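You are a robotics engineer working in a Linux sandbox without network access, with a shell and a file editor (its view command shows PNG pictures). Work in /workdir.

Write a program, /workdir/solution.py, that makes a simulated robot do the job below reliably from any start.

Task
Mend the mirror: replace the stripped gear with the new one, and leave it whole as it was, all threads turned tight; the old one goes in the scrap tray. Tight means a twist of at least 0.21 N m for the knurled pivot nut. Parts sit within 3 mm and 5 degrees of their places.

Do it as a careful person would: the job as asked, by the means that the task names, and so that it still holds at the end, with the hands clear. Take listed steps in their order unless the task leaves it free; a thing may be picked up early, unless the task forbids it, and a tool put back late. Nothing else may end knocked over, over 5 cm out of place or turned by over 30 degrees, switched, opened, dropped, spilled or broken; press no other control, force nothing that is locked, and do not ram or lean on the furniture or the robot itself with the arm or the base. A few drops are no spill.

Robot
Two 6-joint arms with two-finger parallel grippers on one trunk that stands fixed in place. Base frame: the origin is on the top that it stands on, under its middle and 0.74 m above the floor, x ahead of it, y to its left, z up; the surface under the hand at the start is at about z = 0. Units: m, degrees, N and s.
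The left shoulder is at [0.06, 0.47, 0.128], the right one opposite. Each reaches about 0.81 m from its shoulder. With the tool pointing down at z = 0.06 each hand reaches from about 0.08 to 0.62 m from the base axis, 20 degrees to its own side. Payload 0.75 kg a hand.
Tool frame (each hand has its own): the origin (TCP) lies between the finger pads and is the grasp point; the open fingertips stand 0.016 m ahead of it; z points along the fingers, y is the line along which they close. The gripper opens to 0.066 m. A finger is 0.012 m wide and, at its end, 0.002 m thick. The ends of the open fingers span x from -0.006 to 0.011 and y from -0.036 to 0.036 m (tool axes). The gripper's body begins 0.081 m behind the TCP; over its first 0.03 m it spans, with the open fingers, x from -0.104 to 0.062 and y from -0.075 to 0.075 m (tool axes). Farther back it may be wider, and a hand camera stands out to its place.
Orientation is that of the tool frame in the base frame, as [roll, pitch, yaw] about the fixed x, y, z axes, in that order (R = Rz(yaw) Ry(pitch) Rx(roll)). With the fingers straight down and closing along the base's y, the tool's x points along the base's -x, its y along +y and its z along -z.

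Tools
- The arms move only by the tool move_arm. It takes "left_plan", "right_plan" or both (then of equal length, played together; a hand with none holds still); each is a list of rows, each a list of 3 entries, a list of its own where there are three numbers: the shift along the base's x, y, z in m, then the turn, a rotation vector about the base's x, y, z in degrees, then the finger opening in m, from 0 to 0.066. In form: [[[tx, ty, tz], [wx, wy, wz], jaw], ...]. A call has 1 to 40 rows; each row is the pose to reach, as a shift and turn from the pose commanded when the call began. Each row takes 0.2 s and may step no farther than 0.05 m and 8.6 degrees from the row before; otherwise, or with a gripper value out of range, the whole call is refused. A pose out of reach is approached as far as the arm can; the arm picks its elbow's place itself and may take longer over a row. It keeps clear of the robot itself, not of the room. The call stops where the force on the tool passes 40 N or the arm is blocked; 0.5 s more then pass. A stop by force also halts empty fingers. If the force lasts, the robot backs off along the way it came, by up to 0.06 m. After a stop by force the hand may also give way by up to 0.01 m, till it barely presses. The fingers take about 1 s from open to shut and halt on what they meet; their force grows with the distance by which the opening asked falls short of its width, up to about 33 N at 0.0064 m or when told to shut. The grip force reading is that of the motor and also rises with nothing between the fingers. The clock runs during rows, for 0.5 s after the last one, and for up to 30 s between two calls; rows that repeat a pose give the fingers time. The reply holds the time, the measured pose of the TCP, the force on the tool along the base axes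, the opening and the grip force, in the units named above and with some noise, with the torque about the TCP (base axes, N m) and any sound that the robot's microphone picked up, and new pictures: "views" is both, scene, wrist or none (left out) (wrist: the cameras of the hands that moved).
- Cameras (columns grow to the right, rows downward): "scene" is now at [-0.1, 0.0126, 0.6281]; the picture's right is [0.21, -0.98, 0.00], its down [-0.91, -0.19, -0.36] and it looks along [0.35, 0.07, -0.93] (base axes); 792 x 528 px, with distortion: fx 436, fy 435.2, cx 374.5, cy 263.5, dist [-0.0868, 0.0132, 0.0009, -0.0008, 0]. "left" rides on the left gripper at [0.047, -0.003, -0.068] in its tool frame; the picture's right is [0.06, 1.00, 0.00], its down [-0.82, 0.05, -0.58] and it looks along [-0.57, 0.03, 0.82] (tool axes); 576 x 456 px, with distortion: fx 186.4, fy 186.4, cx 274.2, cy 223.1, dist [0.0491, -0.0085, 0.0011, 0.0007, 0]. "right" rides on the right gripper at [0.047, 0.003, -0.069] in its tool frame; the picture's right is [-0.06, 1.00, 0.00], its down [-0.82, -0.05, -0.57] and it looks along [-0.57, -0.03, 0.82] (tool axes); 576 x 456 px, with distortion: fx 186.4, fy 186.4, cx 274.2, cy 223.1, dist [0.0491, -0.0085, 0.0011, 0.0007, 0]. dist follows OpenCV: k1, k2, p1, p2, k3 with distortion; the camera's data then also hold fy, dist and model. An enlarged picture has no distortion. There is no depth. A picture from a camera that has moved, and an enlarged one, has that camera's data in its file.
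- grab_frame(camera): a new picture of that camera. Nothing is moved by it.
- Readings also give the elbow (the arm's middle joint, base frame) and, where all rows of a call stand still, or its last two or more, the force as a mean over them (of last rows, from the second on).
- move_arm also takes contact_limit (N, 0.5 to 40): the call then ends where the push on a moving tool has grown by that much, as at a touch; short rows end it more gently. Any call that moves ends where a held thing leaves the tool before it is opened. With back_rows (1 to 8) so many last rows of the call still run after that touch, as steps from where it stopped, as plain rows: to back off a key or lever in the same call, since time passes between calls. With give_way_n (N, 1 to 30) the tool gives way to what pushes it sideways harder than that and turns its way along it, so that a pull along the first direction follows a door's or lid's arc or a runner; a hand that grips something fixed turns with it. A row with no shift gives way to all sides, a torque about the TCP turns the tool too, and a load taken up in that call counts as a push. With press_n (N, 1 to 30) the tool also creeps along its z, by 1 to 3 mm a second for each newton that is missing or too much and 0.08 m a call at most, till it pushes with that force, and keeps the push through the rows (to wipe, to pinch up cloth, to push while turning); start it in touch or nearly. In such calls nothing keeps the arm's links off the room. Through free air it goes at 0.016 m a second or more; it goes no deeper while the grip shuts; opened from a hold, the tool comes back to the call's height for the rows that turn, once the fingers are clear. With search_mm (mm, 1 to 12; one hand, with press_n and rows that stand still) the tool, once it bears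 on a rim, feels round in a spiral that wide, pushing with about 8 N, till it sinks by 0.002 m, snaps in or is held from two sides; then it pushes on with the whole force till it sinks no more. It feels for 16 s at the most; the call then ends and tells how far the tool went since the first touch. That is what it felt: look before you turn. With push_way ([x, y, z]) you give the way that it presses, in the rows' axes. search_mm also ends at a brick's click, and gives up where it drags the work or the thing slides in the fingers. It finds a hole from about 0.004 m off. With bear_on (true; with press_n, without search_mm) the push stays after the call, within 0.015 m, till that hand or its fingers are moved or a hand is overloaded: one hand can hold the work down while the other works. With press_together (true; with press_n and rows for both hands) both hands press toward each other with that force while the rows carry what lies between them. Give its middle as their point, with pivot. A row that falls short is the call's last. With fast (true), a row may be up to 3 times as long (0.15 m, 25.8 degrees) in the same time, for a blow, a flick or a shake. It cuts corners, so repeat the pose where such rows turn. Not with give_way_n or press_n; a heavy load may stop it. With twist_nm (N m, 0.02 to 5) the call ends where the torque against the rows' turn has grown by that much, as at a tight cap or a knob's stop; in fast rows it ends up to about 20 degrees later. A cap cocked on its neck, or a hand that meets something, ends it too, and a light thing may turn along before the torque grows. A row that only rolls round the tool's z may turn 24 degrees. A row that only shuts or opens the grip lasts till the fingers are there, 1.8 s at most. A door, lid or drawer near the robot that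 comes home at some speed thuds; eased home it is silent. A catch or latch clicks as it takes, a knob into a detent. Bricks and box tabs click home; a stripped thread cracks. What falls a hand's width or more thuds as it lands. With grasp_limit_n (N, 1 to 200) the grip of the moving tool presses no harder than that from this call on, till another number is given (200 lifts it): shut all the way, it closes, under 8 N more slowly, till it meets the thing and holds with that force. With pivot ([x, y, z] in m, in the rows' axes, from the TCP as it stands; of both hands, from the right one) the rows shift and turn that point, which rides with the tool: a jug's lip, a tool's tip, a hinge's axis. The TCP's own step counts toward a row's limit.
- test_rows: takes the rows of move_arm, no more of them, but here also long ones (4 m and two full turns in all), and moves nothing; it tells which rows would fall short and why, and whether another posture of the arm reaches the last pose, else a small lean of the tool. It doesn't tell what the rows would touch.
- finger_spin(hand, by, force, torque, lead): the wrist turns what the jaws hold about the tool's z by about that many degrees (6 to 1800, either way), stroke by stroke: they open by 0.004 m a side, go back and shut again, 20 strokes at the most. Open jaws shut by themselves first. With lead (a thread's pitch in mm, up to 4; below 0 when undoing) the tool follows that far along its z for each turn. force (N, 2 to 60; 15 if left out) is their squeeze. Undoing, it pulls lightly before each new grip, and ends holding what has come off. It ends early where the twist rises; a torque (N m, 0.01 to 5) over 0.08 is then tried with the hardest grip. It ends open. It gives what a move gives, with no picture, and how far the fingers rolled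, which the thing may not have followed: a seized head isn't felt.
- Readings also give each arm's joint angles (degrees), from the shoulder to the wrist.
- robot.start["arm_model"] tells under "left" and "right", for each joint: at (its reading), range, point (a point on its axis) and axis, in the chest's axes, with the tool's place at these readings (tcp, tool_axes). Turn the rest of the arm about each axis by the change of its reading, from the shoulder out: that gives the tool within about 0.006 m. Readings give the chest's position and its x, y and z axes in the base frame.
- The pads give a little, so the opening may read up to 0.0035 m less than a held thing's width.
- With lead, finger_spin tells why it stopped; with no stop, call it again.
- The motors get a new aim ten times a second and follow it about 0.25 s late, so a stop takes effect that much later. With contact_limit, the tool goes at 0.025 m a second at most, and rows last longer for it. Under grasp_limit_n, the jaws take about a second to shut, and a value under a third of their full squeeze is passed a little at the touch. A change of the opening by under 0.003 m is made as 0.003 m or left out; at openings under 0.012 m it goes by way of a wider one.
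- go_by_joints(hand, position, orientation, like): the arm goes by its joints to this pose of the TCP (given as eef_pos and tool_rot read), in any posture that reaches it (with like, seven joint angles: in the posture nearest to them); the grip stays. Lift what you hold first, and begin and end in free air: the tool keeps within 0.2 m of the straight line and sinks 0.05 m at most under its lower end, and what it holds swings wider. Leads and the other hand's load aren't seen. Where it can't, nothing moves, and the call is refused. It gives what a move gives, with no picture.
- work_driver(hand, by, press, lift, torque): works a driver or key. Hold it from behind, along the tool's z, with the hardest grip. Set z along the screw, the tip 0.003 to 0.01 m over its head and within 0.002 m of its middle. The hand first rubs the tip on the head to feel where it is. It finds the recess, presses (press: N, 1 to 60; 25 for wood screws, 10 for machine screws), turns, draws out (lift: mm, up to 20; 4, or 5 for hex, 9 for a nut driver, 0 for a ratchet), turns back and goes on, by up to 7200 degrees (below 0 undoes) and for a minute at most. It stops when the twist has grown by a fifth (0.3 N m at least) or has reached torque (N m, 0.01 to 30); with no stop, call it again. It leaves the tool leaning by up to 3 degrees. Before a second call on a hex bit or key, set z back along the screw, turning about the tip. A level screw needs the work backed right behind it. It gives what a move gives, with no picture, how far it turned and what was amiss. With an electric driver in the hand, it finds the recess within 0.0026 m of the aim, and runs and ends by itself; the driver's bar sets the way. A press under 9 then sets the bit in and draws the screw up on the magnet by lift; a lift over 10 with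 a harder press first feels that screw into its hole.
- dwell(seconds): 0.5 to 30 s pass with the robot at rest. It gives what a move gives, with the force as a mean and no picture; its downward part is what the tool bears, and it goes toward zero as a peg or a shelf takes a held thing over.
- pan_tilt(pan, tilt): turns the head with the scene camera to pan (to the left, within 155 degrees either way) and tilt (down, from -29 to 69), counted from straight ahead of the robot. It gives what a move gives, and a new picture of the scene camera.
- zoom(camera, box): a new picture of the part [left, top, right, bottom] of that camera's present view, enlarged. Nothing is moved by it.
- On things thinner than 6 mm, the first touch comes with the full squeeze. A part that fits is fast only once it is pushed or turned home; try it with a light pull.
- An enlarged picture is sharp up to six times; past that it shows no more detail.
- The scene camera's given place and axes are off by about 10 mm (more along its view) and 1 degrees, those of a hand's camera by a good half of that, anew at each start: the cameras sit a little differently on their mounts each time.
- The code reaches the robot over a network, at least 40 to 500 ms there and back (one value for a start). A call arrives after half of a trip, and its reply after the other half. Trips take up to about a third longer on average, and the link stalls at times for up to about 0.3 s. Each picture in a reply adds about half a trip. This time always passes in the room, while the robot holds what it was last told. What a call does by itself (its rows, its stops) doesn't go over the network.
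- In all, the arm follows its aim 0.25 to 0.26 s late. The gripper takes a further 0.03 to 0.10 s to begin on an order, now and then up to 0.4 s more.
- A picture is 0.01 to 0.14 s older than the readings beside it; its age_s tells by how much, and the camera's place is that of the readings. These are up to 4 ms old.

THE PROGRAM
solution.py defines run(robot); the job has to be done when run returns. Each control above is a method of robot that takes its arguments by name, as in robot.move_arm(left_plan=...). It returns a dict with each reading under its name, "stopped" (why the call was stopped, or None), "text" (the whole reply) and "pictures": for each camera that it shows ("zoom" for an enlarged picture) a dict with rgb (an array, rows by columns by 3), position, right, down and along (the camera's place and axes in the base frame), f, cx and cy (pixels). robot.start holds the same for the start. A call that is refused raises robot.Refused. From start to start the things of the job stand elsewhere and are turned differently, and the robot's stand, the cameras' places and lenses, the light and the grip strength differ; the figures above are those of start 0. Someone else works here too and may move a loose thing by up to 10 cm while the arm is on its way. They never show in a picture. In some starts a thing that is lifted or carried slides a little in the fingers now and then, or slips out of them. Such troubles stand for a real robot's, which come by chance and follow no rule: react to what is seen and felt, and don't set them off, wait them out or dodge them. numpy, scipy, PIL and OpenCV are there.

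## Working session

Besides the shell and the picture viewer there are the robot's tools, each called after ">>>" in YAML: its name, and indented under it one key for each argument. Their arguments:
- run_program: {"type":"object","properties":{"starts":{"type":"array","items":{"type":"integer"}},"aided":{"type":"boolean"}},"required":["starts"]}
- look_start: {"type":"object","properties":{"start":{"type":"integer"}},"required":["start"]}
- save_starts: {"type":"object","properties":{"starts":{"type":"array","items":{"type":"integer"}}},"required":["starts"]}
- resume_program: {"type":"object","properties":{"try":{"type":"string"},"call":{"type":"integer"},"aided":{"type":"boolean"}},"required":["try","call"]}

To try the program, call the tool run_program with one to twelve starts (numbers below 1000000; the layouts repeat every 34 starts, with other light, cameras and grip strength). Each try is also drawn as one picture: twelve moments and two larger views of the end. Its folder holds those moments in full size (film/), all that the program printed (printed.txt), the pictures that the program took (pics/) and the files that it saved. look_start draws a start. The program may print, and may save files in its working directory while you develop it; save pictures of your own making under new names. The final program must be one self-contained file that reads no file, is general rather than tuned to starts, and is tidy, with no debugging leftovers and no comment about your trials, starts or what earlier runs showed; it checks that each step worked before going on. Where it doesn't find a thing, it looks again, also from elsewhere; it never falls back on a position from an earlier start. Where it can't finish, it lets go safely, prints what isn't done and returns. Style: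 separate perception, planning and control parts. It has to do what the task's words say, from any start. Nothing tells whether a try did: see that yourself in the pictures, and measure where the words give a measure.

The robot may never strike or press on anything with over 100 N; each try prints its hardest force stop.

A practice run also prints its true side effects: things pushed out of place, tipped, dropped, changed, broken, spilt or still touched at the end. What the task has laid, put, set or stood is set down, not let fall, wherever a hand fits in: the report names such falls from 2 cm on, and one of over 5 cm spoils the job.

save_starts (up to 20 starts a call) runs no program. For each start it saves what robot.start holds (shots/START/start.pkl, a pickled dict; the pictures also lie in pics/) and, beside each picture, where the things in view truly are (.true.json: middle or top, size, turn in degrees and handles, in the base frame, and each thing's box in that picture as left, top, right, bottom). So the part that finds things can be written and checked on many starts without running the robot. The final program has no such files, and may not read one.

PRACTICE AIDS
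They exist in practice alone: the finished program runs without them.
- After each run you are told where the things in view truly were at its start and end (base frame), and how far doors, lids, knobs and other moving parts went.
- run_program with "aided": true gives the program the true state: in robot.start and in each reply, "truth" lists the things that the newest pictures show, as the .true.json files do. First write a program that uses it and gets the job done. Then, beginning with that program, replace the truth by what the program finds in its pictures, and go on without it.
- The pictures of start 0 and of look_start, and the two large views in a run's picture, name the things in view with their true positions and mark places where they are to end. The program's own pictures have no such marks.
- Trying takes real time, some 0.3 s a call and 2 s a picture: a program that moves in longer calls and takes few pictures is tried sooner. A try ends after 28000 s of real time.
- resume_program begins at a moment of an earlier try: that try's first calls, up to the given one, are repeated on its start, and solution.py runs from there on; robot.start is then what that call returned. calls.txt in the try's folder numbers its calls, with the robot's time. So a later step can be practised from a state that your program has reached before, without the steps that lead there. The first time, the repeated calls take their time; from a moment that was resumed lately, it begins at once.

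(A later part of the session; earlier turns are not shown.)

```bash
cd /workdir && cat src/c2_models.py src/c3_scene.py src/d1_paths.py
```

```text
# ---- The mirror and its parts --------------------------------------------------------

def part_outline(part, eye, teeth=True):
    """The edges of a part that an eye at this place in its frame sees."""
    if part is COVER:
        return box_outline(part.body, eye, 0.002)
    if eye[2] < part.height / 2:
        return moved_outline(part.flip, part_outline(part, place(part.flip, eye), teeth))
    core = Solid.drum(0.0, 0.0, part.radius - 0.0004, 0.0, part.height - 0.0008)
    rise = (eye[2] - part.height) / np.hypot(*eye[:2]).clip(1e-6)
    edges = []
    for radius, depth in part.rims if rise > 0.1 else ():
        rim = circle(radius, part.height - depth, 48)
        if depth > 0.0 and part is not SPRING:
            facing = unit(rim[:, :2]) @ unit(eye[:2]) * (1 if radius > 0.012 else -1)
            rim = rim[facing > -0.3]
        edges.append(rim)
    if part.teeth and rise > 0.5:
        return np.vstack(edges + [teeth_outline(part) if teeth else circle(part.radius - 0.001, part.height, 48)])
    if part.teeth or rise <= 0.1:
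        edges.append(unhidden(circle(part.radius, part.height - 0.0005, 64), eye, [core]))
    edges.append(unhidden(circle(part.radius, 0.0005, 64), eye, [core]))
    if np.hypot(*eye[:2]) > 1.2 * part.radius:
        for side in (-1, 1):
            angle = np.arctan2(eye[1], eye[0]) + side * np.arccos(part.radius / np.hypot(*eye[:2]))
            foot = about_z(angle) @ [part.radius, 0, 0]
            edges.append(segment(foot, foot + part.height * UP, round(part.height / 0.002)))
    return np.vstack(edges)


def teeth_outline(gear):
    pitch = 2 * np.pi / gear.teeth
    tooth = ((0.0179, -0.36), (0.0202, -0.14), (0.0202, 0.14), (0.0179, 0.36))
    return polygon([about_z((index + share) * pitch) @ [radius, 0, gear.height]
                    for index in range(gear.teeth) for radius, share in tooth], 0.002)


def mirror_outline(eye, mounted):
    """The edges of the mirror's plate and drive that an eye sees, with these parts on it."""
    corners = np.array([about_z(angle) @ [0, 0.0058, 0] for angle in np.arange(6) * 60 * DEG])
    edges = [box_outline(PLATE, eye, 0.005), box_outline(BRACKET, eye, 0.005, creases=True)]
    edges += [polygon(bolt + corners, 0.002, 1) for bolt in BOLTS]
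    solids = [*MIRROR_BODY, *(part.body.moved(part.mounted) for part in mounted if part is not COVER)]
    if COVER in mounted:
        cover = COVER.body.moved(COVER.mounted)
        outline = box_outline(cover, eye, 0.003)
        edges.append(outline[outline[:, 2] > 0.075])
        solids.append(Solid(cover.frame, cover.half - 0.002))
    else:
        deck = rectangle(-0.031, 0.060, 0.0291, 0.0594, 0.004)
        edges += [deck[deck[:, 0] < 0.059],
                  rectangle(-0.0247, 0.0535, 0.0246, 0.0668, 0.004),
                  rectangle(-0.0217, 0.0519, 0.0218, 0.0668, 0.004),
                  circle(POST_RADIUS, POST_TOP, 24)]
    return unhidden(np.vstack(edges), eye, solids)


def fit_part(shots, part, start, spread, reaches, expected=None):
    """Refine a part's pose; the teeth of a gear are tried in several positions."""
    views = [(shot, lambda eye: part_outline(part, eye)) for shot in shots]
    expected = start if expected is None else expected
    fits = [fit_outline(views, start @ upright([0, 0, 0], phase), spread, reaches,
                        expected @ upright([0, 0, 0], phase)) for phase in part.phases]
    return max(fits, key=lambda fit: fit.support)


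def has_plain_top(shot, cover):
    """Whether the top of the cover at this pose is all of one tone, as it has to be."""
    top = grid(np.linspace(-0.034, 0.034, 9), np.linspace(-0.02, 0.02, 6), [COVER.height])
    pixels = shot.project(place(cover, top))
    tones = shot.tone[shot.cells(pixels[shot.shows(pixels)])].mean(1)
    return len(tones) > 10 and np.ptp(np.percentile(tones, [5, 95])) < 0.15


def find_part(shot, part, guess, within, guesses=None):
    """The best fit of a part within some distance of a guess, or of any of several; a level guess stays level."""
    level = is_level(guess) and guesses is None
    if guesses is None:
        turns = [0.0] if level and part is not COVER else np.arange(-75, 91, 15) * DEG
        guesses = [spun(guess, angle, part.height / 2 * UP) for angle in turns]
    spread = [0.02 if level else 0.1] * 2 + [0.1, 0.02, 0.02, 0.008]
    rough = search_outline(shot, partial(part_outline, part, teeth=False), guesses, (within, 0.008), spread)
    fits = [fit_part([shot], part, start, spread, (10, 7, 5, 3, 2, 2)) for start in (guess, *(f.frame for f in rough))]
    best = max((fit for fit in fits if part is not COVER or has_plain_top(shot, fit.frame)),
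               key=lambda fit: fit.merit, default=Fit(guess, 0.0, 0))
    return Fit(levelled(best.frame, best.frame[2, 3]), best.support, best.seen) if level else best


def recognise(shot, part, spot, within):
    """A part's pose if it shows near a spot, where it may stand or lie on its side; else None."""
    for stance in (np.eye(4),) if part is COVER else (np.eye(4), part.on_side):
        fit = find_part(shot, part, spot @ stance, within)
        note("search", part.name, fit, spot @ stance, spot[:3, 3])
        if fit.merit > 0.68 * part.likeness:
            return fit.frame
    return None


def find_on_plate(shot, mirror, part):
    """A part's pose if it stands on the mirror's plate beside the drive; else None."""
    spots = place(mirror, grid([-0.04, 0.0, 0.04, 0.08], [-0.05, 0.05], [PLATE.top]))
    best = max((find_part(shot, part, upright(spot), 0.02) for spot in spots), key=lambda fit: fit.merit)
    note("on plate", part.name, best)
    return best.frame if best.merit > 0.68 * part.likeness else None


def find_loose_cover(shot, mirror):
    """The cover's pose if it has come down on the drive, however askew; else None."""
    seat = mirror @ raised(COVER.mounted, 0.006)
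    tips = [np.zeros(3), *(15 * DEG * np.vstack([np.eye(3)[:2], -np.eye(3)[:2]]))]
    guesses = [seat @ pose(0.06 * length(tip) * UP, about_z(angle) @ turn(tip))
               for tip in tips for angle in np.arange(-30, 31, 15) * DEG]
    fit = find_part(shot, COVER, seat, 0.03, guesses)
    note("loose cover", fit, seat)
    return fit.frame if fit.support > 0.62 else None


def fit_held(shot, part, grip):
    """A held part's pose, from a shot given in the tool's frame; between the pads it may slide and swing."""
    spread = [0.012, 0.05, 0.05, 0.004, 0.0005, 0.004]
    fit = fit_part([shot], part, grip, spread, (12, 8, 6, 4, 3, 2))
    slides = grid(np.arange(-0.008, 0.0081, 0.0005), [0.0], np.arange(-0.008, 0.0081, 0.001))
    for swing in np.array([0, -8, 8, -16, 16]) * DEG:
        if fit.support > 0.62:
            break
        swung = nudged(grip, np.array([0, swing, 0, 0, 0, 0]))
        for _, start in best_shifts(shot, lambda eye: part_outline(part, eye, teeth=False), swung, slides, 2, 3.0):
            other = fit_part([shot], part, start, spread, (8, 6, 4, 3, 2))
            fit = other if other.support > fit.support + 0.04 else fit
    return fit


SEATED_WITHIN = 0.003


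def shows_spring_top(shot, mirror):
    """Whether the green of the spring's top coil shows all round the post."""
    coil = unhidden(circle(0.0123, SPRING.seat + 0.021, 36), place(inverse(mirror), shot.eye), [THREAD])
    share = Colours(shot).green[shot.cells(shot.project(place(mirror, coil[:, :3])))].mean()
    note("coil", float(share))
    return share > 0.65


def height_on_post(shot, mirror, part):
    """How high a part sits on the post, going by the edges of its top; None if it does not show there."""
    def top_outline(eye, height):
        outline = part_outline(part, eye)
        post = [solid.moved(pose([0, 0, -height])) for solid in (SHANK, THREAD)]
        return outline if part is COVER else unhidden(outline[outline[:, 2] > part.height - 0.002], eye, post)

    if part in (SPRING, NUT) and shows_spring_top(shot, mirror):
        return SPRING.seat if part is SPRING else None
    if part is SPRING:
        return None
    spread = [0.03] * 3 + [0.003] * 3 if part is COVER else [0.005, 0.005, 0.1, 0.0007, 0.0007, 0.002]
    matches = [(0.0, None)]
    for height, phase in product(np.arange(part.seat, POST_TOP + 0.001, 0.003), part.phases):
        start = mirror @ raised(part.mounted, height - part.seat) @ upright([0, 0, 0], phase)
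        fit = fit_outline([(shot, partial(top_outline, height=height))], start, spread, (12, 8, 5, 3, 2, 2))
        found, share = inverse(mirror) @ fit.frame, fit.support * min(1.0, fit.seen / 40)
        if length((found - part.mounted)[:2, 3]) < 0.004:
            seated = abs(found[2, 3] - part.seat) < SEATED_WITHIN and share > 0.55
            matches.append((1.4 * share, part.seat) if seated else (share, found[2, 3]))
    share, height = max(matches, key=lambda match: match[0])
    note("on post", part.name, share, height and round(1e3 * (height - part.seat), 1))
    return height if share > (0.3 if part is NUT else 0.75) else None


def fit_mirror(shots, start, mounted):
    views = [(shot, lambda eye: mirror_outline(eye, mounted)) for shot in shots]
    return fit_outline(views, start, [0.03] * 3 + [0.015] * 3, (10, 7, 5, 3, 2, 2))


def find_mirror(shot, guess, mounted, tilt):
    """The best fit of the mirror within a few centimetres of a guess, which may be tilted by some angle."""
    outline_of, spread = partial(mirror_outline, mounted=mounted), [tilt, tilt, 0.03] + [0.015] * 3
    guesses = [guess @ upright([0, 0, 0], angle * DEG) for angle in (-6, -3, 0, 3, 6)]
    fit = search_outline(shot, outline_of, guesses, (0.05, 0.02), spread)[0]
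    for _ in range(3 if tilt > DEG else 0):
        starts = [nudged(fit.frame, 1.5 * tilt * sign * axis) for axis in np.eye(6)[:2] for sign in (-1, 1)]
        others = [fit_outline([(shot, outline_of)], start, spread, (14, 10, 7, 5, 3, 2, 2)) for start in starts]
        fit = max([fit, *others], key=lambda other: other.support)
    return fit


# ---- The bench as a whole ------------------------------------------------------------

WORK_AREA = grid(np.arange(-0.06, 0.481, 0.02), np.arange(-0.44, 0.441, 0.02), [0.0])


class Colours:
    """Masks of a wide view's pixels, told apart by how their colour differs from the table's."""

    def __init__(self, shot):
        logs = np.log(cv2.GaussianBlur(shot.rgb.astype(np.float32), (0, 0), 1.0) + 8)
        pixels = shot.project(WORK_AREA[WORK_AREA[:, 0] < 0.3])
        pixels = pixels[shot.shows(pixels)]
        samples = logs[shot.cells(pixels)] if len(pixels) > 30 else logs.reshape(-1, 3)
        samples = samples[samples.sum(1) >= np.median(samples.sum(1))]
        red, green, blue = np.moveaxis(logs - np.median(samples, 0), 2, 0)
        warmth, light = red - blue, (red + green + blue) / 3
        shadowed = cv2.morphologyEx(light, cv2.MORPH_BLACKHAT, np.ones((9, 9))) > 0.22
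        self.table = (warmth > -0.11) & (warmth < 0.25) & (light > -0.75) & ~shadowed
        self.print = (cv2.dilate(((warmth < -0.11) & (light > -0.35)).astype(np.uint8), np.ones((5, 5))) > 0) & shadowed
        self.blue = (red - green < -0.3) & (blue > green)
        self.red = red - green > 0.7
        self.gold = (warmth > 0.45) & (green - blue > 1.2 * (red - green))
        self.green = (green - red > 0.3) & (green - blue > 0.05)


def blobs(shot, mask, height):
    """The patches of a mask near the work area, largest first, each as its area and its points on a level."""
    labels, _ = ndimage.label(mask & shot.free)
    found = []
    for index, box in enumerate(ndimage.find_objects(labels), 1):
        rows, columns = np.nonzero(labels[box] == index)
        if len(rows) >= 6:
            pixels = np.c_[columns + box[1].start, rows + box[0].start]
            points = shot.on_level(pixels[::1 + len(rows) // 500], height)
            way = points.mean(0) - shot.eye
            area = len(rows) * (way @ shot.frame[:3, 2]) ** 3 / abs(way[2]) / shot.focal.prod()
            if np.all(abs(points.mean(0) - WORK_AREA.mean(0)) < [0.42, 0.62, 1.0]):
                found.append((float(area), points))
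    return sorted(found, key=lambda blob: -blob[0])


def best_match(shot, places, headings, probes):
    """Of many poses on the table, the one at which sets of a thing's points best lie on their masks.

    probes gives, for a pose, the pairs of points and mask. Returns the share that match, and the pose.
    """
    best = (0.0, None)
    for heading in headings:
        shares = []
        for points, mask in probes(upright(places.mean(0), heading)):
            pixels = shot.project(places[:, None] + points @ about_z(heading).T)
            shown = shot.shows(pixels)
            shares.append((mask[shot.cells(pixels)] & shown).sum(1) / (shown.sum(1) + 2))
        shares = np.mean(shares, 0)
        if shares.max() > best[0]:
            best = (float(shares.max()), upright(places[shares.argmax()], heading))
    return best


def spot_mirror(shot, mounted):
    """The mirror's pose in a wide view, found by way of its blue head; None if it does not show."""
    fits = []
    for area, points in blobs(shot, Colours(shot).blue, 0.14)[:2]:
        long_way = np.linalg.svd(points - points.mean(0), full_matrices=False)[2][0]
        for way in (long_way, -long_way) if area > 0.002 else ():
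            guess = upright(points.mean(0) * [1, 1, 0] - 0.17 * way, np.arctan2(way[1], way[0]))
            fits.append(find_mirror(shot, guess, mounted, 0.012))
    best = max(fits, key=lambda fit: fit.support, default=None)
    note("spot mirror", [round(f.support, 2) for f in fits])
    return best.frame if best and best.support > 0.45 else None


def spot_tray(shot, mirror):
    """The red tray's pose, or None. The mirror's head is left out, since it reflects the tray."""
    red, shot = Colours(shot).red, shot.without([HEAD.moved(mirror)])

    def probes(frame):
        eye = place(inverse(frame), shot.eye)
        return [(box_outline(Solid(TRAY.frame, TRAY.half + [margin, margin, 0]), eye, 0.007)[:, :3], mask)
                for margin, mask in ((-0.014, red), (-0.006, red), (0.004, ~red), (0.012, ~red))]

    patches = [points for area, points in blobs(shot, red, 0.02) if area > 0.001]
    if not patches:
        return None
    across = np.arange(-0.056, 0.057, 0.008)
    _, frame = best_match(shot, patches[0].mean(0) * [1, 1, 0] + grid(across, across, [0.0]),
                          np.arange(0, 180, 10) * DEG, probes)
    share, frame = best_match(shot, frame[:3, 3] + grid(across, across, [0.0]) / 4,
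                              heading_of(frame) + np.arange(-9, 10, 3) * DEG, probes)
    note("spot tray", share)
    return frame if share > 0.75 else None


def spot_board(shot, mirror):
    """The pose of the leaflet's board beside the mirror, or None: a printed sheet with table round its foot."""
    colours = Colours(shot)
    sheet = (cv2.dilate(colours.print.astype(np.uint8), np.ones((35, 35))) > 0) & ~colours.table
    across, heights = np.linspace(-0.2, 0.2, 9), [0.01, 0.05, 0.1, 0.15]
    inside = grid([0.0], across, heights) @ about_y(-BOARD_LEAN)
    outside = np.vstack([grid([0.0], [-0.225, 0.225], heights) @ about_y(-BOARD_LEAN), grid([-0.015], across, [0.0])])
    matches = []
    for side in (-1, 1):
        places = place(mirror, grid(np.arange(-0.35, 0.351, 0.01), side * np.arange(0.08, 0.5, 0.01), [0.0]))
        matches.append(best_match(shot, places, heading_of(mirror) + side * np.arange(60, 121, 4) * DEG,
                                  lambda frame: [(inside, sheet), (outside, colours.table)]))
    share, frame = max(matches, key=lambda match: match[0])
    note("spot board", [round(m[0], 2) for m in matches])
    return frame if share > 0.65 else None


def spot_bare_table(shot, solids):
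    """For each place of the work area: 1 if it is bare table, -1 if something unknown shows there, 0 if it is hidden."""
    table = cv2.morphologyEx(Colours(shot).table.astype(np.uint8), cv2.MORPH_CLOSE, np.ones((3, 3))) > 0
    around = np.vstack([circle(radius, 0.0, 14)[:, :3] for radius in (0.008, 0.020, 0.032)])
    pixels = shot.project(WORK_AREA[:, None] + around)
    shown = shot.without(solids, 0.012).shows(pixels)
    return np.where((shown & ~table[shot.cells(pixels)]).any(1), -1, shown.all(1))


def spot_likely_places(shot, part, solids):
    """Places, likeliest first, where a wide view shows something like a part apart from the known solids."""
    colours = Colours(shot)
    strange = cv2.morphologyEx((~colours.table).astype(np.uint8), cv2.MORPH_CLOSE, np.ones((7, 7))) > 0
    mask = {NEW_GEAR: colours.gold, SPRING: colours.green}.get(part, strange)
    size = 4 * part.body.half[0] * part.body.half[1]
    found = [(abs(np.log(area / size)) + np.ptp(points, axis=0).max() / np.sqrt(area), points.mean(0))
             for area, points in blobs(shot.without(solids, 0.004), mask, part.height / 2) if 0.08 < area / size < 4]
    return [middle * [1, 1, 0] for _, middle in sorted(found, key=lambda blob: blob[0])]

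# ======================================================================================
# Planning
# ======================================================================================

def straight_path(chain, start, goal):
    """Joint angles along the straight way from one tool pose to another."""
    step = difference(goal, start)
    count = 2 + int(length(step[3:]) / 0.01 + length(step[:3]) / (5 * DEG))
    return np.array([chain.joints(nudged(start, share * step)) for share in np.linspace(0, 1, count)])


def swing_path(chain, start, goal, detour):
    """Joint angles from one tool pose to another, swinging round the shoulder, and aside by a detour's angle."""
    def polar(tool):
        joints = chain.joints(tool)
        out = tool[:3, 3] - chain.shoulder
        bearing = np.arctan2(out[1], out[0])
        roll = bearing - joints[0] + joints[5]
        lean = turn_vector(about_z(-bearing) @ tool[:3, :3] @ about_z(-roll) @ about_y(-np.pi))
        return np.r_[bearing, np.hypot(*out[:2]), tool[2, 3], roll, lean]

    def tool_at(bearing, radius, height, roll, *lean):
        position = chain.shoulder * [1, 1, 0] + about_z(bearing) @ [radius, 0, height]
        return pose(position, about_z(bearing) @ turn(lean) @ about_y(np.pi) @ about_z(roll))

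    first, last = polar(start), polar(goal)
    count = 2 + int(max(abs(last - first) / [3 * DEG, 0.015, 0.015, 10 * DEG, 0.1, 0.1, 0.1]) + abs(detour) / DEG)
    way = np.linspace(first, last, count)
    way[:, 0] += detour * np.sin(np.linspace(0, np.pi, count))
    return np.array([chain.joints(tool_at(*between)) for between in way])


def paced(chain, path, pace):
    """Joint angles row by row along a path, within the steps allowed, easing in and out."""
    tools = [chain.tool(joints) for joints in path]
    steps = np.array([difference(after, before) for before, after in zip(tools, tools[1:])])
    rolls_only = np.ptp(path[:, :5], axis=0).max() < 1e-6
    effort = np.maximum(np.linalg.norm(steps[:, 3:], axis=1) / pace,
                        np.linalg.norm(steps[:, :3], axis=1) / ((22 if rolls_only else 6.5) * DEG))
    effort = np.r_[0, np.cumsum(effort + 1e-9)]
    ease = [0.3, 0.65] if effort[-1] > 2 and pace > 0.01 else []
    speeds = np.array(ease + [1.0] * int(np.ceil(effort[-1] - 2 * sum(ease))) + ease[::-1])
    marks = np.r_[0, np.cumsum(speeds)] / speeds.sum() * effort[-1]
    return np.stack([np.interp(marks, effort, angles) for angles in path.T], 1)


def space_over(half_width, height):
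    return grid([-half_width, half_width], [-half_width, half_width], [0.0, height])


def zoom_box(shot, points):
    """The part of a view that holds the points, in the view's own proportions."""
    pixels = np.clip(shot.project(points), 0, shot.size)
    low, high = pixels.min(0), pixels.max(0)
    size = shot.size * np.clip(((high - low) / shot.size).max(), 0.2, 0.9)
    corner = np.clip((low + high - size) / 2, 0, shot.size - size)
    return [int(value) for value in np.r_[corner, corner + size]]
```

```bash
cd /workdir && cat src/d2_plans.py src/e1_arm.py
```

```text
class Bench:
    """What is known of the bench: the mirror, the tray, other things, and where the parts are."""

    def __init__(self):
        self.mirror = None
        self.tray = None
        self.clutter = []
        self.table = np.zeros(len(WORK_AREA), int)
        self.mounted = [OLD_GEAR, RING, SPRING, NUT, COVER]
        self.lying = {}
        self.last_seen = {}

    def lose(self, part):
        """Note that a part is no longer known to be where it was."""
        if part in self.lying:
            self.last_seen[part] = self.lying.pop(part)
        if part in self.mounted:
            self.mounted.remove(part)
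            self.last_seen[part] = self.mirror @ part.mounted

    def over_drive(self, frame):
        return length((frame - self.mirror)[:2, 3]) < 0.06

    def free_spots(self):
        """Places that lie among those seen to be bare table, and where nothing unknown showed."""
        bare = WORK_AREA[self.table > 0, :2]
        if len(bare) < 50:
            raise Trouble("too little of the table is to be seen")
        return WORK_AREA[(self.table >= 0) & (Delaunay(bare).find_simplex(WORK_AREA[:, :2], tol=1e-6) >= 0)]

    def in_tray(self, frame):
        if self.tray is None:
            return False
        return bool(np.all(abs(place(inverse(self.tray), frame[:3, 3])) < TRAY.half - [0.012, 0.012, 0.0]))

    def standing(self, frame):
        """The pose at which a part that is let go at this one comes to stand."""
        floors = [PLATE.moved(self.mirror)]
        if COVER in self.mounted:
            floors.append(COVER.body.moved(self.mirror @ COVER.mounted))
        if self.tray is not None:
            floors.append(TRAY_BOTTOM.moved(self.tray))
        under = [floor for floor in floors if np.all(abs(place(inverse(floor.frame), frame[:3, 3])) < floor.half + UP)]
        return levelled(frame, max((floor.top for floor in under), default=0.0))

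    def obstacles(self, besides=None):
        """The solids to keep clear of. With a part to be taken, that and all below it is left out."""
        solids = [*ROBOT_BODY, *self.clutter]
        solids += [solid.moved(self.mirror) for solid in MIRROR_BODY]
        solids += [part.body.moved(self.mirror @ part.mounted) for part in self.mounted if part is not besides]
        solids += [part.body.moved(frame) for part, frame in self.lying.items() if part is not besides]
        if self.tray is not None:
            solids += [wall.moved(self.tray) for wall in TRAY_WALLS]
        floor = self.lying[besides][2, 3] if besides in self.lying else 0.0
        return [solid for solid in solids if floor < 0.006 or solid.top > floor + 0.008]


AMPLE_ROOM = 0.03


def clearances(chain, postures, shape, solids):
    """Room round the arm, and round the shape at its tool, in each posture; -1 where it is out of range."""
    elbows, wrists, tools = map(np.array, zip(*map(chain.links, postures)))
    hand = shape @ tools[:, :3, :3].transpose(0, 2, 1) + tools[:, None, :3, 3]
    share = np.linspace(0, 1, 8)[:, None]
    arm = np.concatenate([elbows[:, None] + share * (wrists - elbows)[:, None],
                          wrists[:, None] + share[::3] * 0.08 * tools[:, None, :3, 2]], 1)
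    room = np.full(len(postures), AMPLE_ROOM)
    for solid in solids:
        room = np.minimum(room, solid.distance(arm).min(1) - ARM_RADIUS)
        near = solid.distance(tools[:, :3, 3]) < 0.22
        if near.any():
            room[near] = np.minimum(room[near], solid.distance(hand[near]).min(1))
    return np.where([chain.allows(joints) for joints in postures], room, -1.0)


def lifted(chain, tool, height, reach=1.0):
    """The tool raised to a height, and drawn in toward the shoulder as far as the arm needs."""
    tool = raised(tool, max(0.0, height - tool[2, 3]))
    wrist = tool[:3, 3] - chain.HAND * tool[:3, 2] - chain.shoulder
    out = np.hypot(*wrist[:2])
    most = min(reach, np.sqrt(max(0.01, 0.595**2 - wrist[2] ** 2)))
    return shifted(tool, wrist * [1, 1, 0] * min(0.0, most / out - 1))


def plan_view(chain, position, heading, shape, solids):
    """A pose with the fingers down, at or near a position, that the arm reaches with room to spare."""
    across = np.arange(-0.06, 0.061, 0.02)
    for shift in sorted(grid(across, across, np.arange(0.0, 0.13, 0.02)), key=lambda step: length(step * [2, 2, 1])):
        tool = lifted(chain, hanging(position + shift, heading), position[2] + shift[2])
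        if clearances(chain, [chain.joints(tool)], shape, solids)[0] > 0.025:
            return tool
    raise Trouble("there is no room for the hand to look from")


def plan_side_view(chain, mirror):
    """The nearest place over the table beside the mirror's head that the arm on that side reaches."""
    aside = 0.13 * np.sign(mirror[:2, 1] @ mirror[:2, 3])
    places = place(mirror, grid(np.arange(0.0, 0.5, 0.02), [aside], [0.28]))
    return places[np.argmax(np.linalg.norm((places - chain.shoulder)[:, :2], axis=1) < 0.47)]


def route(chain, start, goal, shape, solids):
    """The lowest and straightest way from one tool pose to another that keeps well clear of things."""
    best = (-np.inf, None)
    detours = np.array([0, 10, -10, 20, -20]) * DEG
    for detour, height, reach in product(detours, (0.13, 0.19, 0.25, 0.32, 0.38), (1.0, 0.33)):
        first, last = lifted(chain, start, height, reach), lifted(chain, goal, height, reach)
        path = np.vstack([straight_path(chain, start, first), swing_path(chain, first, last, detour),
                          straight_path(chain, last, goal)])
        room = clearances(chain, path, shape, solids)
        way = np.array([chain.tool(joints)[:3, 3] for joints in path])
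        wanted = np.minimum(*(room[end] + 0.2 * np.linalg.norm(way - way[end], axis=1) for end in (0, -1)))
        spare = (room - np.minimum(wanted, 0.025)).min() - 0.01 * abs(detour)
        if spare > -0.003 - 0.01 * abs(detour) and room[-1] > 0:
            return path
        if room.min() > min(0.004, room[0] - 0.001, max(0.001, room[-1]) - 0.001) and spare > best[0]:
            best = (spare, path)
    if best[1] is None:
        raise Trouble("there is no clear way for the arm")
    return best[1]


def tool_on(part, heading, lean=0.0):
    """The tool's pose, in a part's frame, when it grips the part."""
    pinch = 0.004
    axes = about_z(heading) @ about_y(lean) @ np.diag([1.0, -1.0, -1.0])
    off_axis = 0.0 if part is NUT else 0.002
    return pose([0, 0, part.grip_height + pinch], axes) @ pose([-off_axis, 0, pinch - TIP_AHEAD])


@dataclass
class Choice:
    """A tool pose with the room that the arm has in it and on the way down to it."""
    tool: np.ndarray
    room: float
    merit: float


LEAST_ROOM, FAIR_ROOM, GOOD_ROOM = 0.004, 0.008, 0.015
UPRIGHT_ONLY = (0.0,)
ANY_LEAN = np.array([0, -15, 15, -30, 30]) * DEG
STEEPEST_LEAN = 40 * DEG
HEADINGS = np.arange(-180, 180, 15) * DEG


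def ranked(choices):
    return sorted(choices, key=lambda choice: -choice.merit)


def rank_tools(chain, tools, shape, solids, drawbacks=0.0):
    """Several poses for the same purpose, the roomiest and least awkward first."""
    tools = np.array(tools)
    postures = np.array([chain.joints(tool) for tool in tools])
    room = np.where(tools[:, 2, 2] < -np.cos(STEEPEST_LEAN), clearances(chain, postures, shape, solids), -1.0)
    for rise in (0.03, 0.06, 0.10, 0.15):
        open_ = np.flatnonzero(room > 0)
        if len(open_):
            above = [chain.joints(lifted(chain, tools[k], tools[k, 2, 3] + rise)) for k in open_]
            room[open_] = np.minimum(room[open_], clearances(chain, above, shape, solids))
    stretched = np.maximum(0.0, 50 * DEG - postures[:, 2])
    leans = np.array([tilt_of(tool) for tool in tools])
    awkward = 0.012 * leans + 0.0015 * postures[:, 5] ** 2 + 0.015 * stretched + drawbacks
    merits = np.where(room < LEAST_ROOM, room - 1 - 0.1 * awkward, np.sqrt(abs(room) * AMPLE_ROOM) - awkward)
    return ranked(map(Choice, tools, room, merits))


def plan_grasps(chain, part, frame, solids, leans=UPRIGHT_ONLY):
    """Ways to take a part at this pose. Upright, the cover is taken the way it goes back on."""
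    if part is COVER or is_level(frame):
        headings = HEADINGS if part is not COVER else [np.pi] if leans is UPRIGHT_ONLY else [0.0, np.pi]
        tools = [frame @ tool_on(part, heading, lean) for heading in headings for lean in leans]
    elif leans is UPRIGHT_ONLY:
        return []
    else:
        tools = [end @ tool_on(part, np.arctan2(way * end[2, 1], way * end[2, 0]), way * lean * DEG)
                 for end in (frame, frame @ part.flip) for lean in (55, 65) for way in (-1, 1)]
    return rank_tools(chain, tools, hand_points(part.opening), solids)


def loaded_shape(part, grip, gap):
    return np.vstack([hand_points(gap), place(grip, part.points)])


def plan_releases(chain, part, grip, position, solids, tips=UPRIGHT_ONLY):
    """Ways to stand a part, held at this pose in the tool's frame, at a position; tipped, it comes down on its edge."""
    held = upright([0, 0, 0], -heading_of(inverse(grip))) @ inverse(grip)
    tools = [pose(position + part.radius * abs(np.sin(tip)) * UP, about_z(heading) @ about_y(tip)) @ held
             for tip in tips for heading in HEADINGS]
    drawbacks = np.repeat(0.02 * np.abs(tips), len(HEADINGS))
    return rank_tools(chain, tools, loaded_shape(part, grip, part.parting), solids, drawbacks)


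def plan_parking(bench, chain, part, grip, taker=None, taker_leans=UPRIGHT_ONLY):
    """Where to stand a held part on the table, so that the arm or another one can take it again."""
    solids = [solid.grown(0.012) if solid in ROBOT_BODY else solid for solid in bench.obstacles()]
    spots = bench.free_spots()
    apart = np.min([solid.distance(spots + 0.01 * UP) for solid in solids], 0) - part.body.half[0]
    for other in bench.lying.values():
        apart = np.minimum(apart, np.linalg.norm(spots - other[:3, 3], axis=1) - 0.05)
    reaches = [np.linalg.norm((spots - arm.shoulder)[:, :2], axis=1) for arm in (chain, taker or chain)]
    costs = (np.linalg.norm(spots - bench.mirror[:3, 3], axis=1) + 6 * np.maximum(0, 0.045 - apart)
             + sum(np.maximum(0, reach - 0.3) + 2 * np.maximum(0, reach - 0.52) for reach in reaches))
    usable = np.flatnonzero((apart > 0.010) & (np.maximum(*reaches) < 0.70))
    best = None
    for tips in (UPRIGHT_ONLY, ANY_LEAN) if taker is not None and part is not COVER else (UPRIGHT_ONLY,):
        for index in usable[np.argsort(costs[usable])][:80]:
            choice = plan_releases(chain, part, grip, spots[index], solids, tips)[0]
            if taker is not None and choice.room > LEAST_ROOM:
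                taken = plan_grasps(taker, part, levelled(choice.tool @ grip), solids, taker_leans)[0]
                choice = Choice(choice.tool, min(choice.room, taken.room), min(choice.merit, taken.merit))
            if best is None or choice.merit > best.merit + 0.002:
                best = choice
            if best.merit > 0.024:
                break
        if best is not None and best.room > GOOD_ROOM:
            break
    if best is None:
        raise Trouble(f"there is no room on the table for the {part.name}")
    return best


def plan_handover_on_cover(bench, chain, part, grip, taker):
    """How to stand a held part on the mounted cover, for another arm to take it from there."""
    top = bench.mirror @ raised(COVER.mounted, COVER.height)
    solids = [solid for solid in bench.obstacles() if solid.top > top[2, 3] + 0.008]
    choice = plan_releases(chain, part, grip, top[:3, 3], solids)[0]
    taken = plan_grasps(taker, part, top, solids, ANY_LEAN)[0]
    return Choice(choice.tool, min(choice.room, taken.room), min(choice.merit, taken.merit))


def plan_scrapping(bench, chain, part, grip):
    """Ways to lay a held part in the tray: level and in the middle, where there is room for that."""
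    spots = place(bench.tray, grid(np.linspace(-0.033, 0.033, 7), np.linspace(-0.018, 0.018, 5), [TRAY_FLOOR]))
    solids = bench.obstacles()
    return ranked(choice for spot in spots for choice in plan_releases(chain, part, grip, spot, solids, ANY_LEAN))


def plan_strokes(chain, tool, solids):
    """The widest range of roll angles, up to a good half turn, that the hand can sweep at a pose."""
    rolls = np.arange(-160, 161, 10) * DEG
    postures = np.tile(chain.joints(tool), (len(rolls), 1))
    postures[:, 5] = rolls
    free = clearances(chain, postures, hand_points(WIDE_OPEN), solids) > 0.012
    low = high = int(abs(rolls - chain.joints(tool)[5]).argmin())
    for _ in range(len(rolls)):
        low -= int(high - low < 22 and low > 0 and free[low - 1])
        high += int(high - low < 22 and high < len(rolls) - 1 and free[high + 1])
    if high - low < 3:
        raise Trouble("there is no room to turn the nut")
    return rolls[low], rolls[high]

# ======================================================================================
# Control
# ======================================================================================

class Link:
    """The robot's controls, with the newest readings and the sounds that came back from them."""

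    def __init__(self, robot):
        self.robot = robot
        self.readings = dict(robot.start)
        self.sounds = ""

    def call(self, control, **arguments):
        try:
            reply = getattr(self.robot, control)(**arguments)
        except self.robot.Refused as refusal:
            raise Trouble(f"{control} was refused: {refusal}") from refusal
        self.readings.update(reply)
        self.sounds += str(reply.get("heard") or "")
        return reply


class Arm:
    """One arm with its gripper and camera. Poses and joint angles here are the true ones.

    The motors read each joint off by an offset, which pictures of the mirror reveal. Each
    joint also rests off its aim by a sag, and trails it by its friction while it moves.
    """

    FRICTION = np.array([0.15, 0.60, 0.38, 0.16, 0.18, 0.13]) * DEG
    STILL = np.array([0.03, 0.05, 0.04, 0.06, 0.05, 0.15]) * DEG
    MOST_ROWS = 40

    def __init__(self, link, name):
        self.link, self.name = link, name
        self.chain = Kinematics(1 if name == "left" else -1)
        self.aim, self.anchored = self.read_pose, False
        self.jaw = WIDE_OPEN
        self.offsets = np.zeros(6)
        self.sag = np.zeros(6)
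        self.lens = Shot(link.call("grab_frame", camera=name)["pictures"][name])
        self.given_mount = inverse(self.read_pose) @ self.lens.frame
        self.mount = self.given_mount

    # ---- Readings

    def reading(self, what):
        return np.array(self.link.readings[f"{self.name}_{what}"], float)

    @property
    def read_pose(self):
        axes = Rotation.from_euler("xyz", self.reading("tool_rot"), degrees=True).as_matrix()
        return pose(self.reading("eef_pos"), axes)

    @property
    def joints(self):
        return self.chain.joints(self.read_pose) + self.offsets

    @property
    def pose(self):
        return self.chain.tool(self.joints)

    @property
    def gap(self):
        return float(self.reading("finger_gap"))

    @property
    def push(self):
        """The upward force on the tool; the joints' friction adds a few newtons to it."""
        return float(self.reading("contact_force")[2])

    @property
    def twist(self):
        """The torque on the tool about the vertical; it is above zero against tightening a nut."""
        return float(self.reading("ft_torque")[2])

    # ---- Pictures

    def look(self, points=None):
        """A shot from the hand's camera: the whole view, or enlarged around some points."""
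        if points is None:
            picture = self.link.call("grab_frame", camera=self.name)["pictures"][self.name]
        else:
            self.lens.frame = self.pose @ self.mount
            picture = self.link.call("zoom", camera=self.name, box=zoom_box(self.lens, points))["pictures"]["zoom"]
        shot = Shot(picture, self.pose @ self.mount)
        mask_fingers(shot, self.pose, self.gap)
        return shot

    def see_fingers(self):
        """Where the fingers truly are in the supposed tool frame, from shots at two openings."""
        shots, gaps = [], []
        for gap in (0.028, WIDE_OPEN):
            self.set_jaw(gap)
            shot = self.look(place(self.pose, grid([-0.022, 0.016], [-0.04, 0.04], [-0.005, TIP_AHEAD])))
            shot.frame, shot.free[:] = self.given_mount, True
            shots.append(shot)
            gaps.append(self.gap)
        return find_fingers(shots, gaps)

    def calibrate_camera(self):
        """Find how the camera sits on the hand; where the fingers show badly, try another background."""
        fits = [self.see_fingers()]
        for angle in np.array([45, -90, 135]) * DEG:
            if fits[-1].support > 0.85:
                break
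            self.roll_by(angle)
            fits.append(self.see_fingers())
        best = max(fits, key=lambda fit: fit.support)
        note("fingers", self.name, [round(f.support, 2) for f in fits])
        if best.support < 0.6:
            raise Trouble(f"the {self.name} camera does not show the fingers")
        self.mount = inverse(best.frame) @ self.given_mount

    # ---- Motion

    def plan_for(self, aims):
        """The rows that lead through aims given as read poses."""
        steps = [difference(aim, self.aim) for aim in aims]
        return {f"{self.name}_plan": [[step[3:].tolist(), (step[:3] / DEG).tolist(), self.jaw] for step in steps]}

    def send(self, aims, **options):
        """Play aims given as read poses; returns why the robot stopped, if it did."""
        for first in range(0, len(aims), self.MOST_ROWS):
            batch = aims[first:first + self.MOST_ROWS]
            reply = self.link.call("move_arm", **self.plan_for(batch), **options)
            stopped = reply["stopped"] or reply.get(f"{self.name} hand out of reach, approached as far as the arm can")
            self.aim = self.read_pose if stopped else batch[-1]
            if stopped:
                self.anchored = False
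                return stopped
        return None

    def can_follow(self, path):
        """Ask the robot whether it would follow a path of joint angles to its end."""
        aims = [self.aim_for(path[index]) for index in np.linspace(0, len(path) - 1, self.MOST_ROWS).astype(int)]
        return f"{self.name} hand would fall short" not in self.link.call("test_rows", **self.plan_for(aims))

    def aim_for(self, joints, moving=0):
        reach = np.hypot(*(self.chain.links(joints)[1] - self.chain.shoulder)[:2])
        weight = np.array([0, -2.1 * reach, -0.45, 0, 0, 0]) * DEG
        return self.chain.tool(joints - self.offsets + weight + self.sag + moving * self.FRICTION)

    def anchor(self):
        """Command the present pose outright, since rows count from a command that is not read back."""
        aim = self.aim_for(self.joints)
        angles = Rotation.from_matrix(aim[:3, :3]).as_euler("xyz", degrees=True)
        with suppress(Trouble):
            self.link.call("go_by_joints", hand=self.name, position=aim[:3, 3].tolist(),
                           orientation=angles.tolist(), like=self.reading("joint angles").tolist())
            self.aim, self.anchored = aim, True

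    def follow(self, path, pace=0.035, free=True, **options):
        """Move along a path of joint angles, at most pace metres a row.

        In free air, what the joints then miss corrects their sag. Against something it is the push.
        """
        rows = paced(self.chain, path, pace)
        aims, moving, turned_at = [], np.zeros(6), rows[0].copy()
        for joints in rows[1:]:
            gone = abs(joints - turned_at) > self.STILL
            moving = np.where(gone, np.sign(joints - turned_at), moving)
            turned_at = np.where(gone, joints, turned_at)
            aims.append(self.aim_for(joints, moving))
        if free:
            aims += [aims[-1], self.aim_for(rows[-1])]
        stopped = self.send(aims, **options)
        if free and not stopped:
            self.sag += np.clip(0.5 * (rows[-1] - self.joints) * abs(moving), -0.3 * DEG, 0.3 * DEG)
        return stopped

    def line_to(self, goal, pace=0.02, **options):
        return self.follow(straight_path(self.chain, self.pose, goal), pace, **options)

    def settle(self, goal, within=0.0006, tries=5):
        """Correct the pose until it is this near the goal sideways, and nearly so in height."""
        for _ in range(tries):
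            miss = difference(goal, self.pose)
            if length(miss[3:5]) < within and abs(miss[5]) < 2 * within and length(miss[:3]) < 12 * within:
                return True
            if self.line_to(goal):
                break
        return False

    def roll_by(self, angle):
        """Turn about the tool's own axis, clockwise as seen from the wrist."""
        shares = np.linspace(0, 1, 2 + int(abs(angle) / (22 * DEG)))[1:]
        self.send([self.aim @ upright([0, 0, 0], share * angle) for share in shares])

    def roll_to(self, roll):
        """Turn about the tool's own axis to this angle of the last joint."""
        self.roll_by(roll - self.offsets[5] - self.chain.joints(self.aim)[5])

    def set_jaw(self, opening, **options):
        self.jaw = float(np.clip(opening, 0.0, WIDE_OPEN))
        return self.send([self.aim], **options)
```

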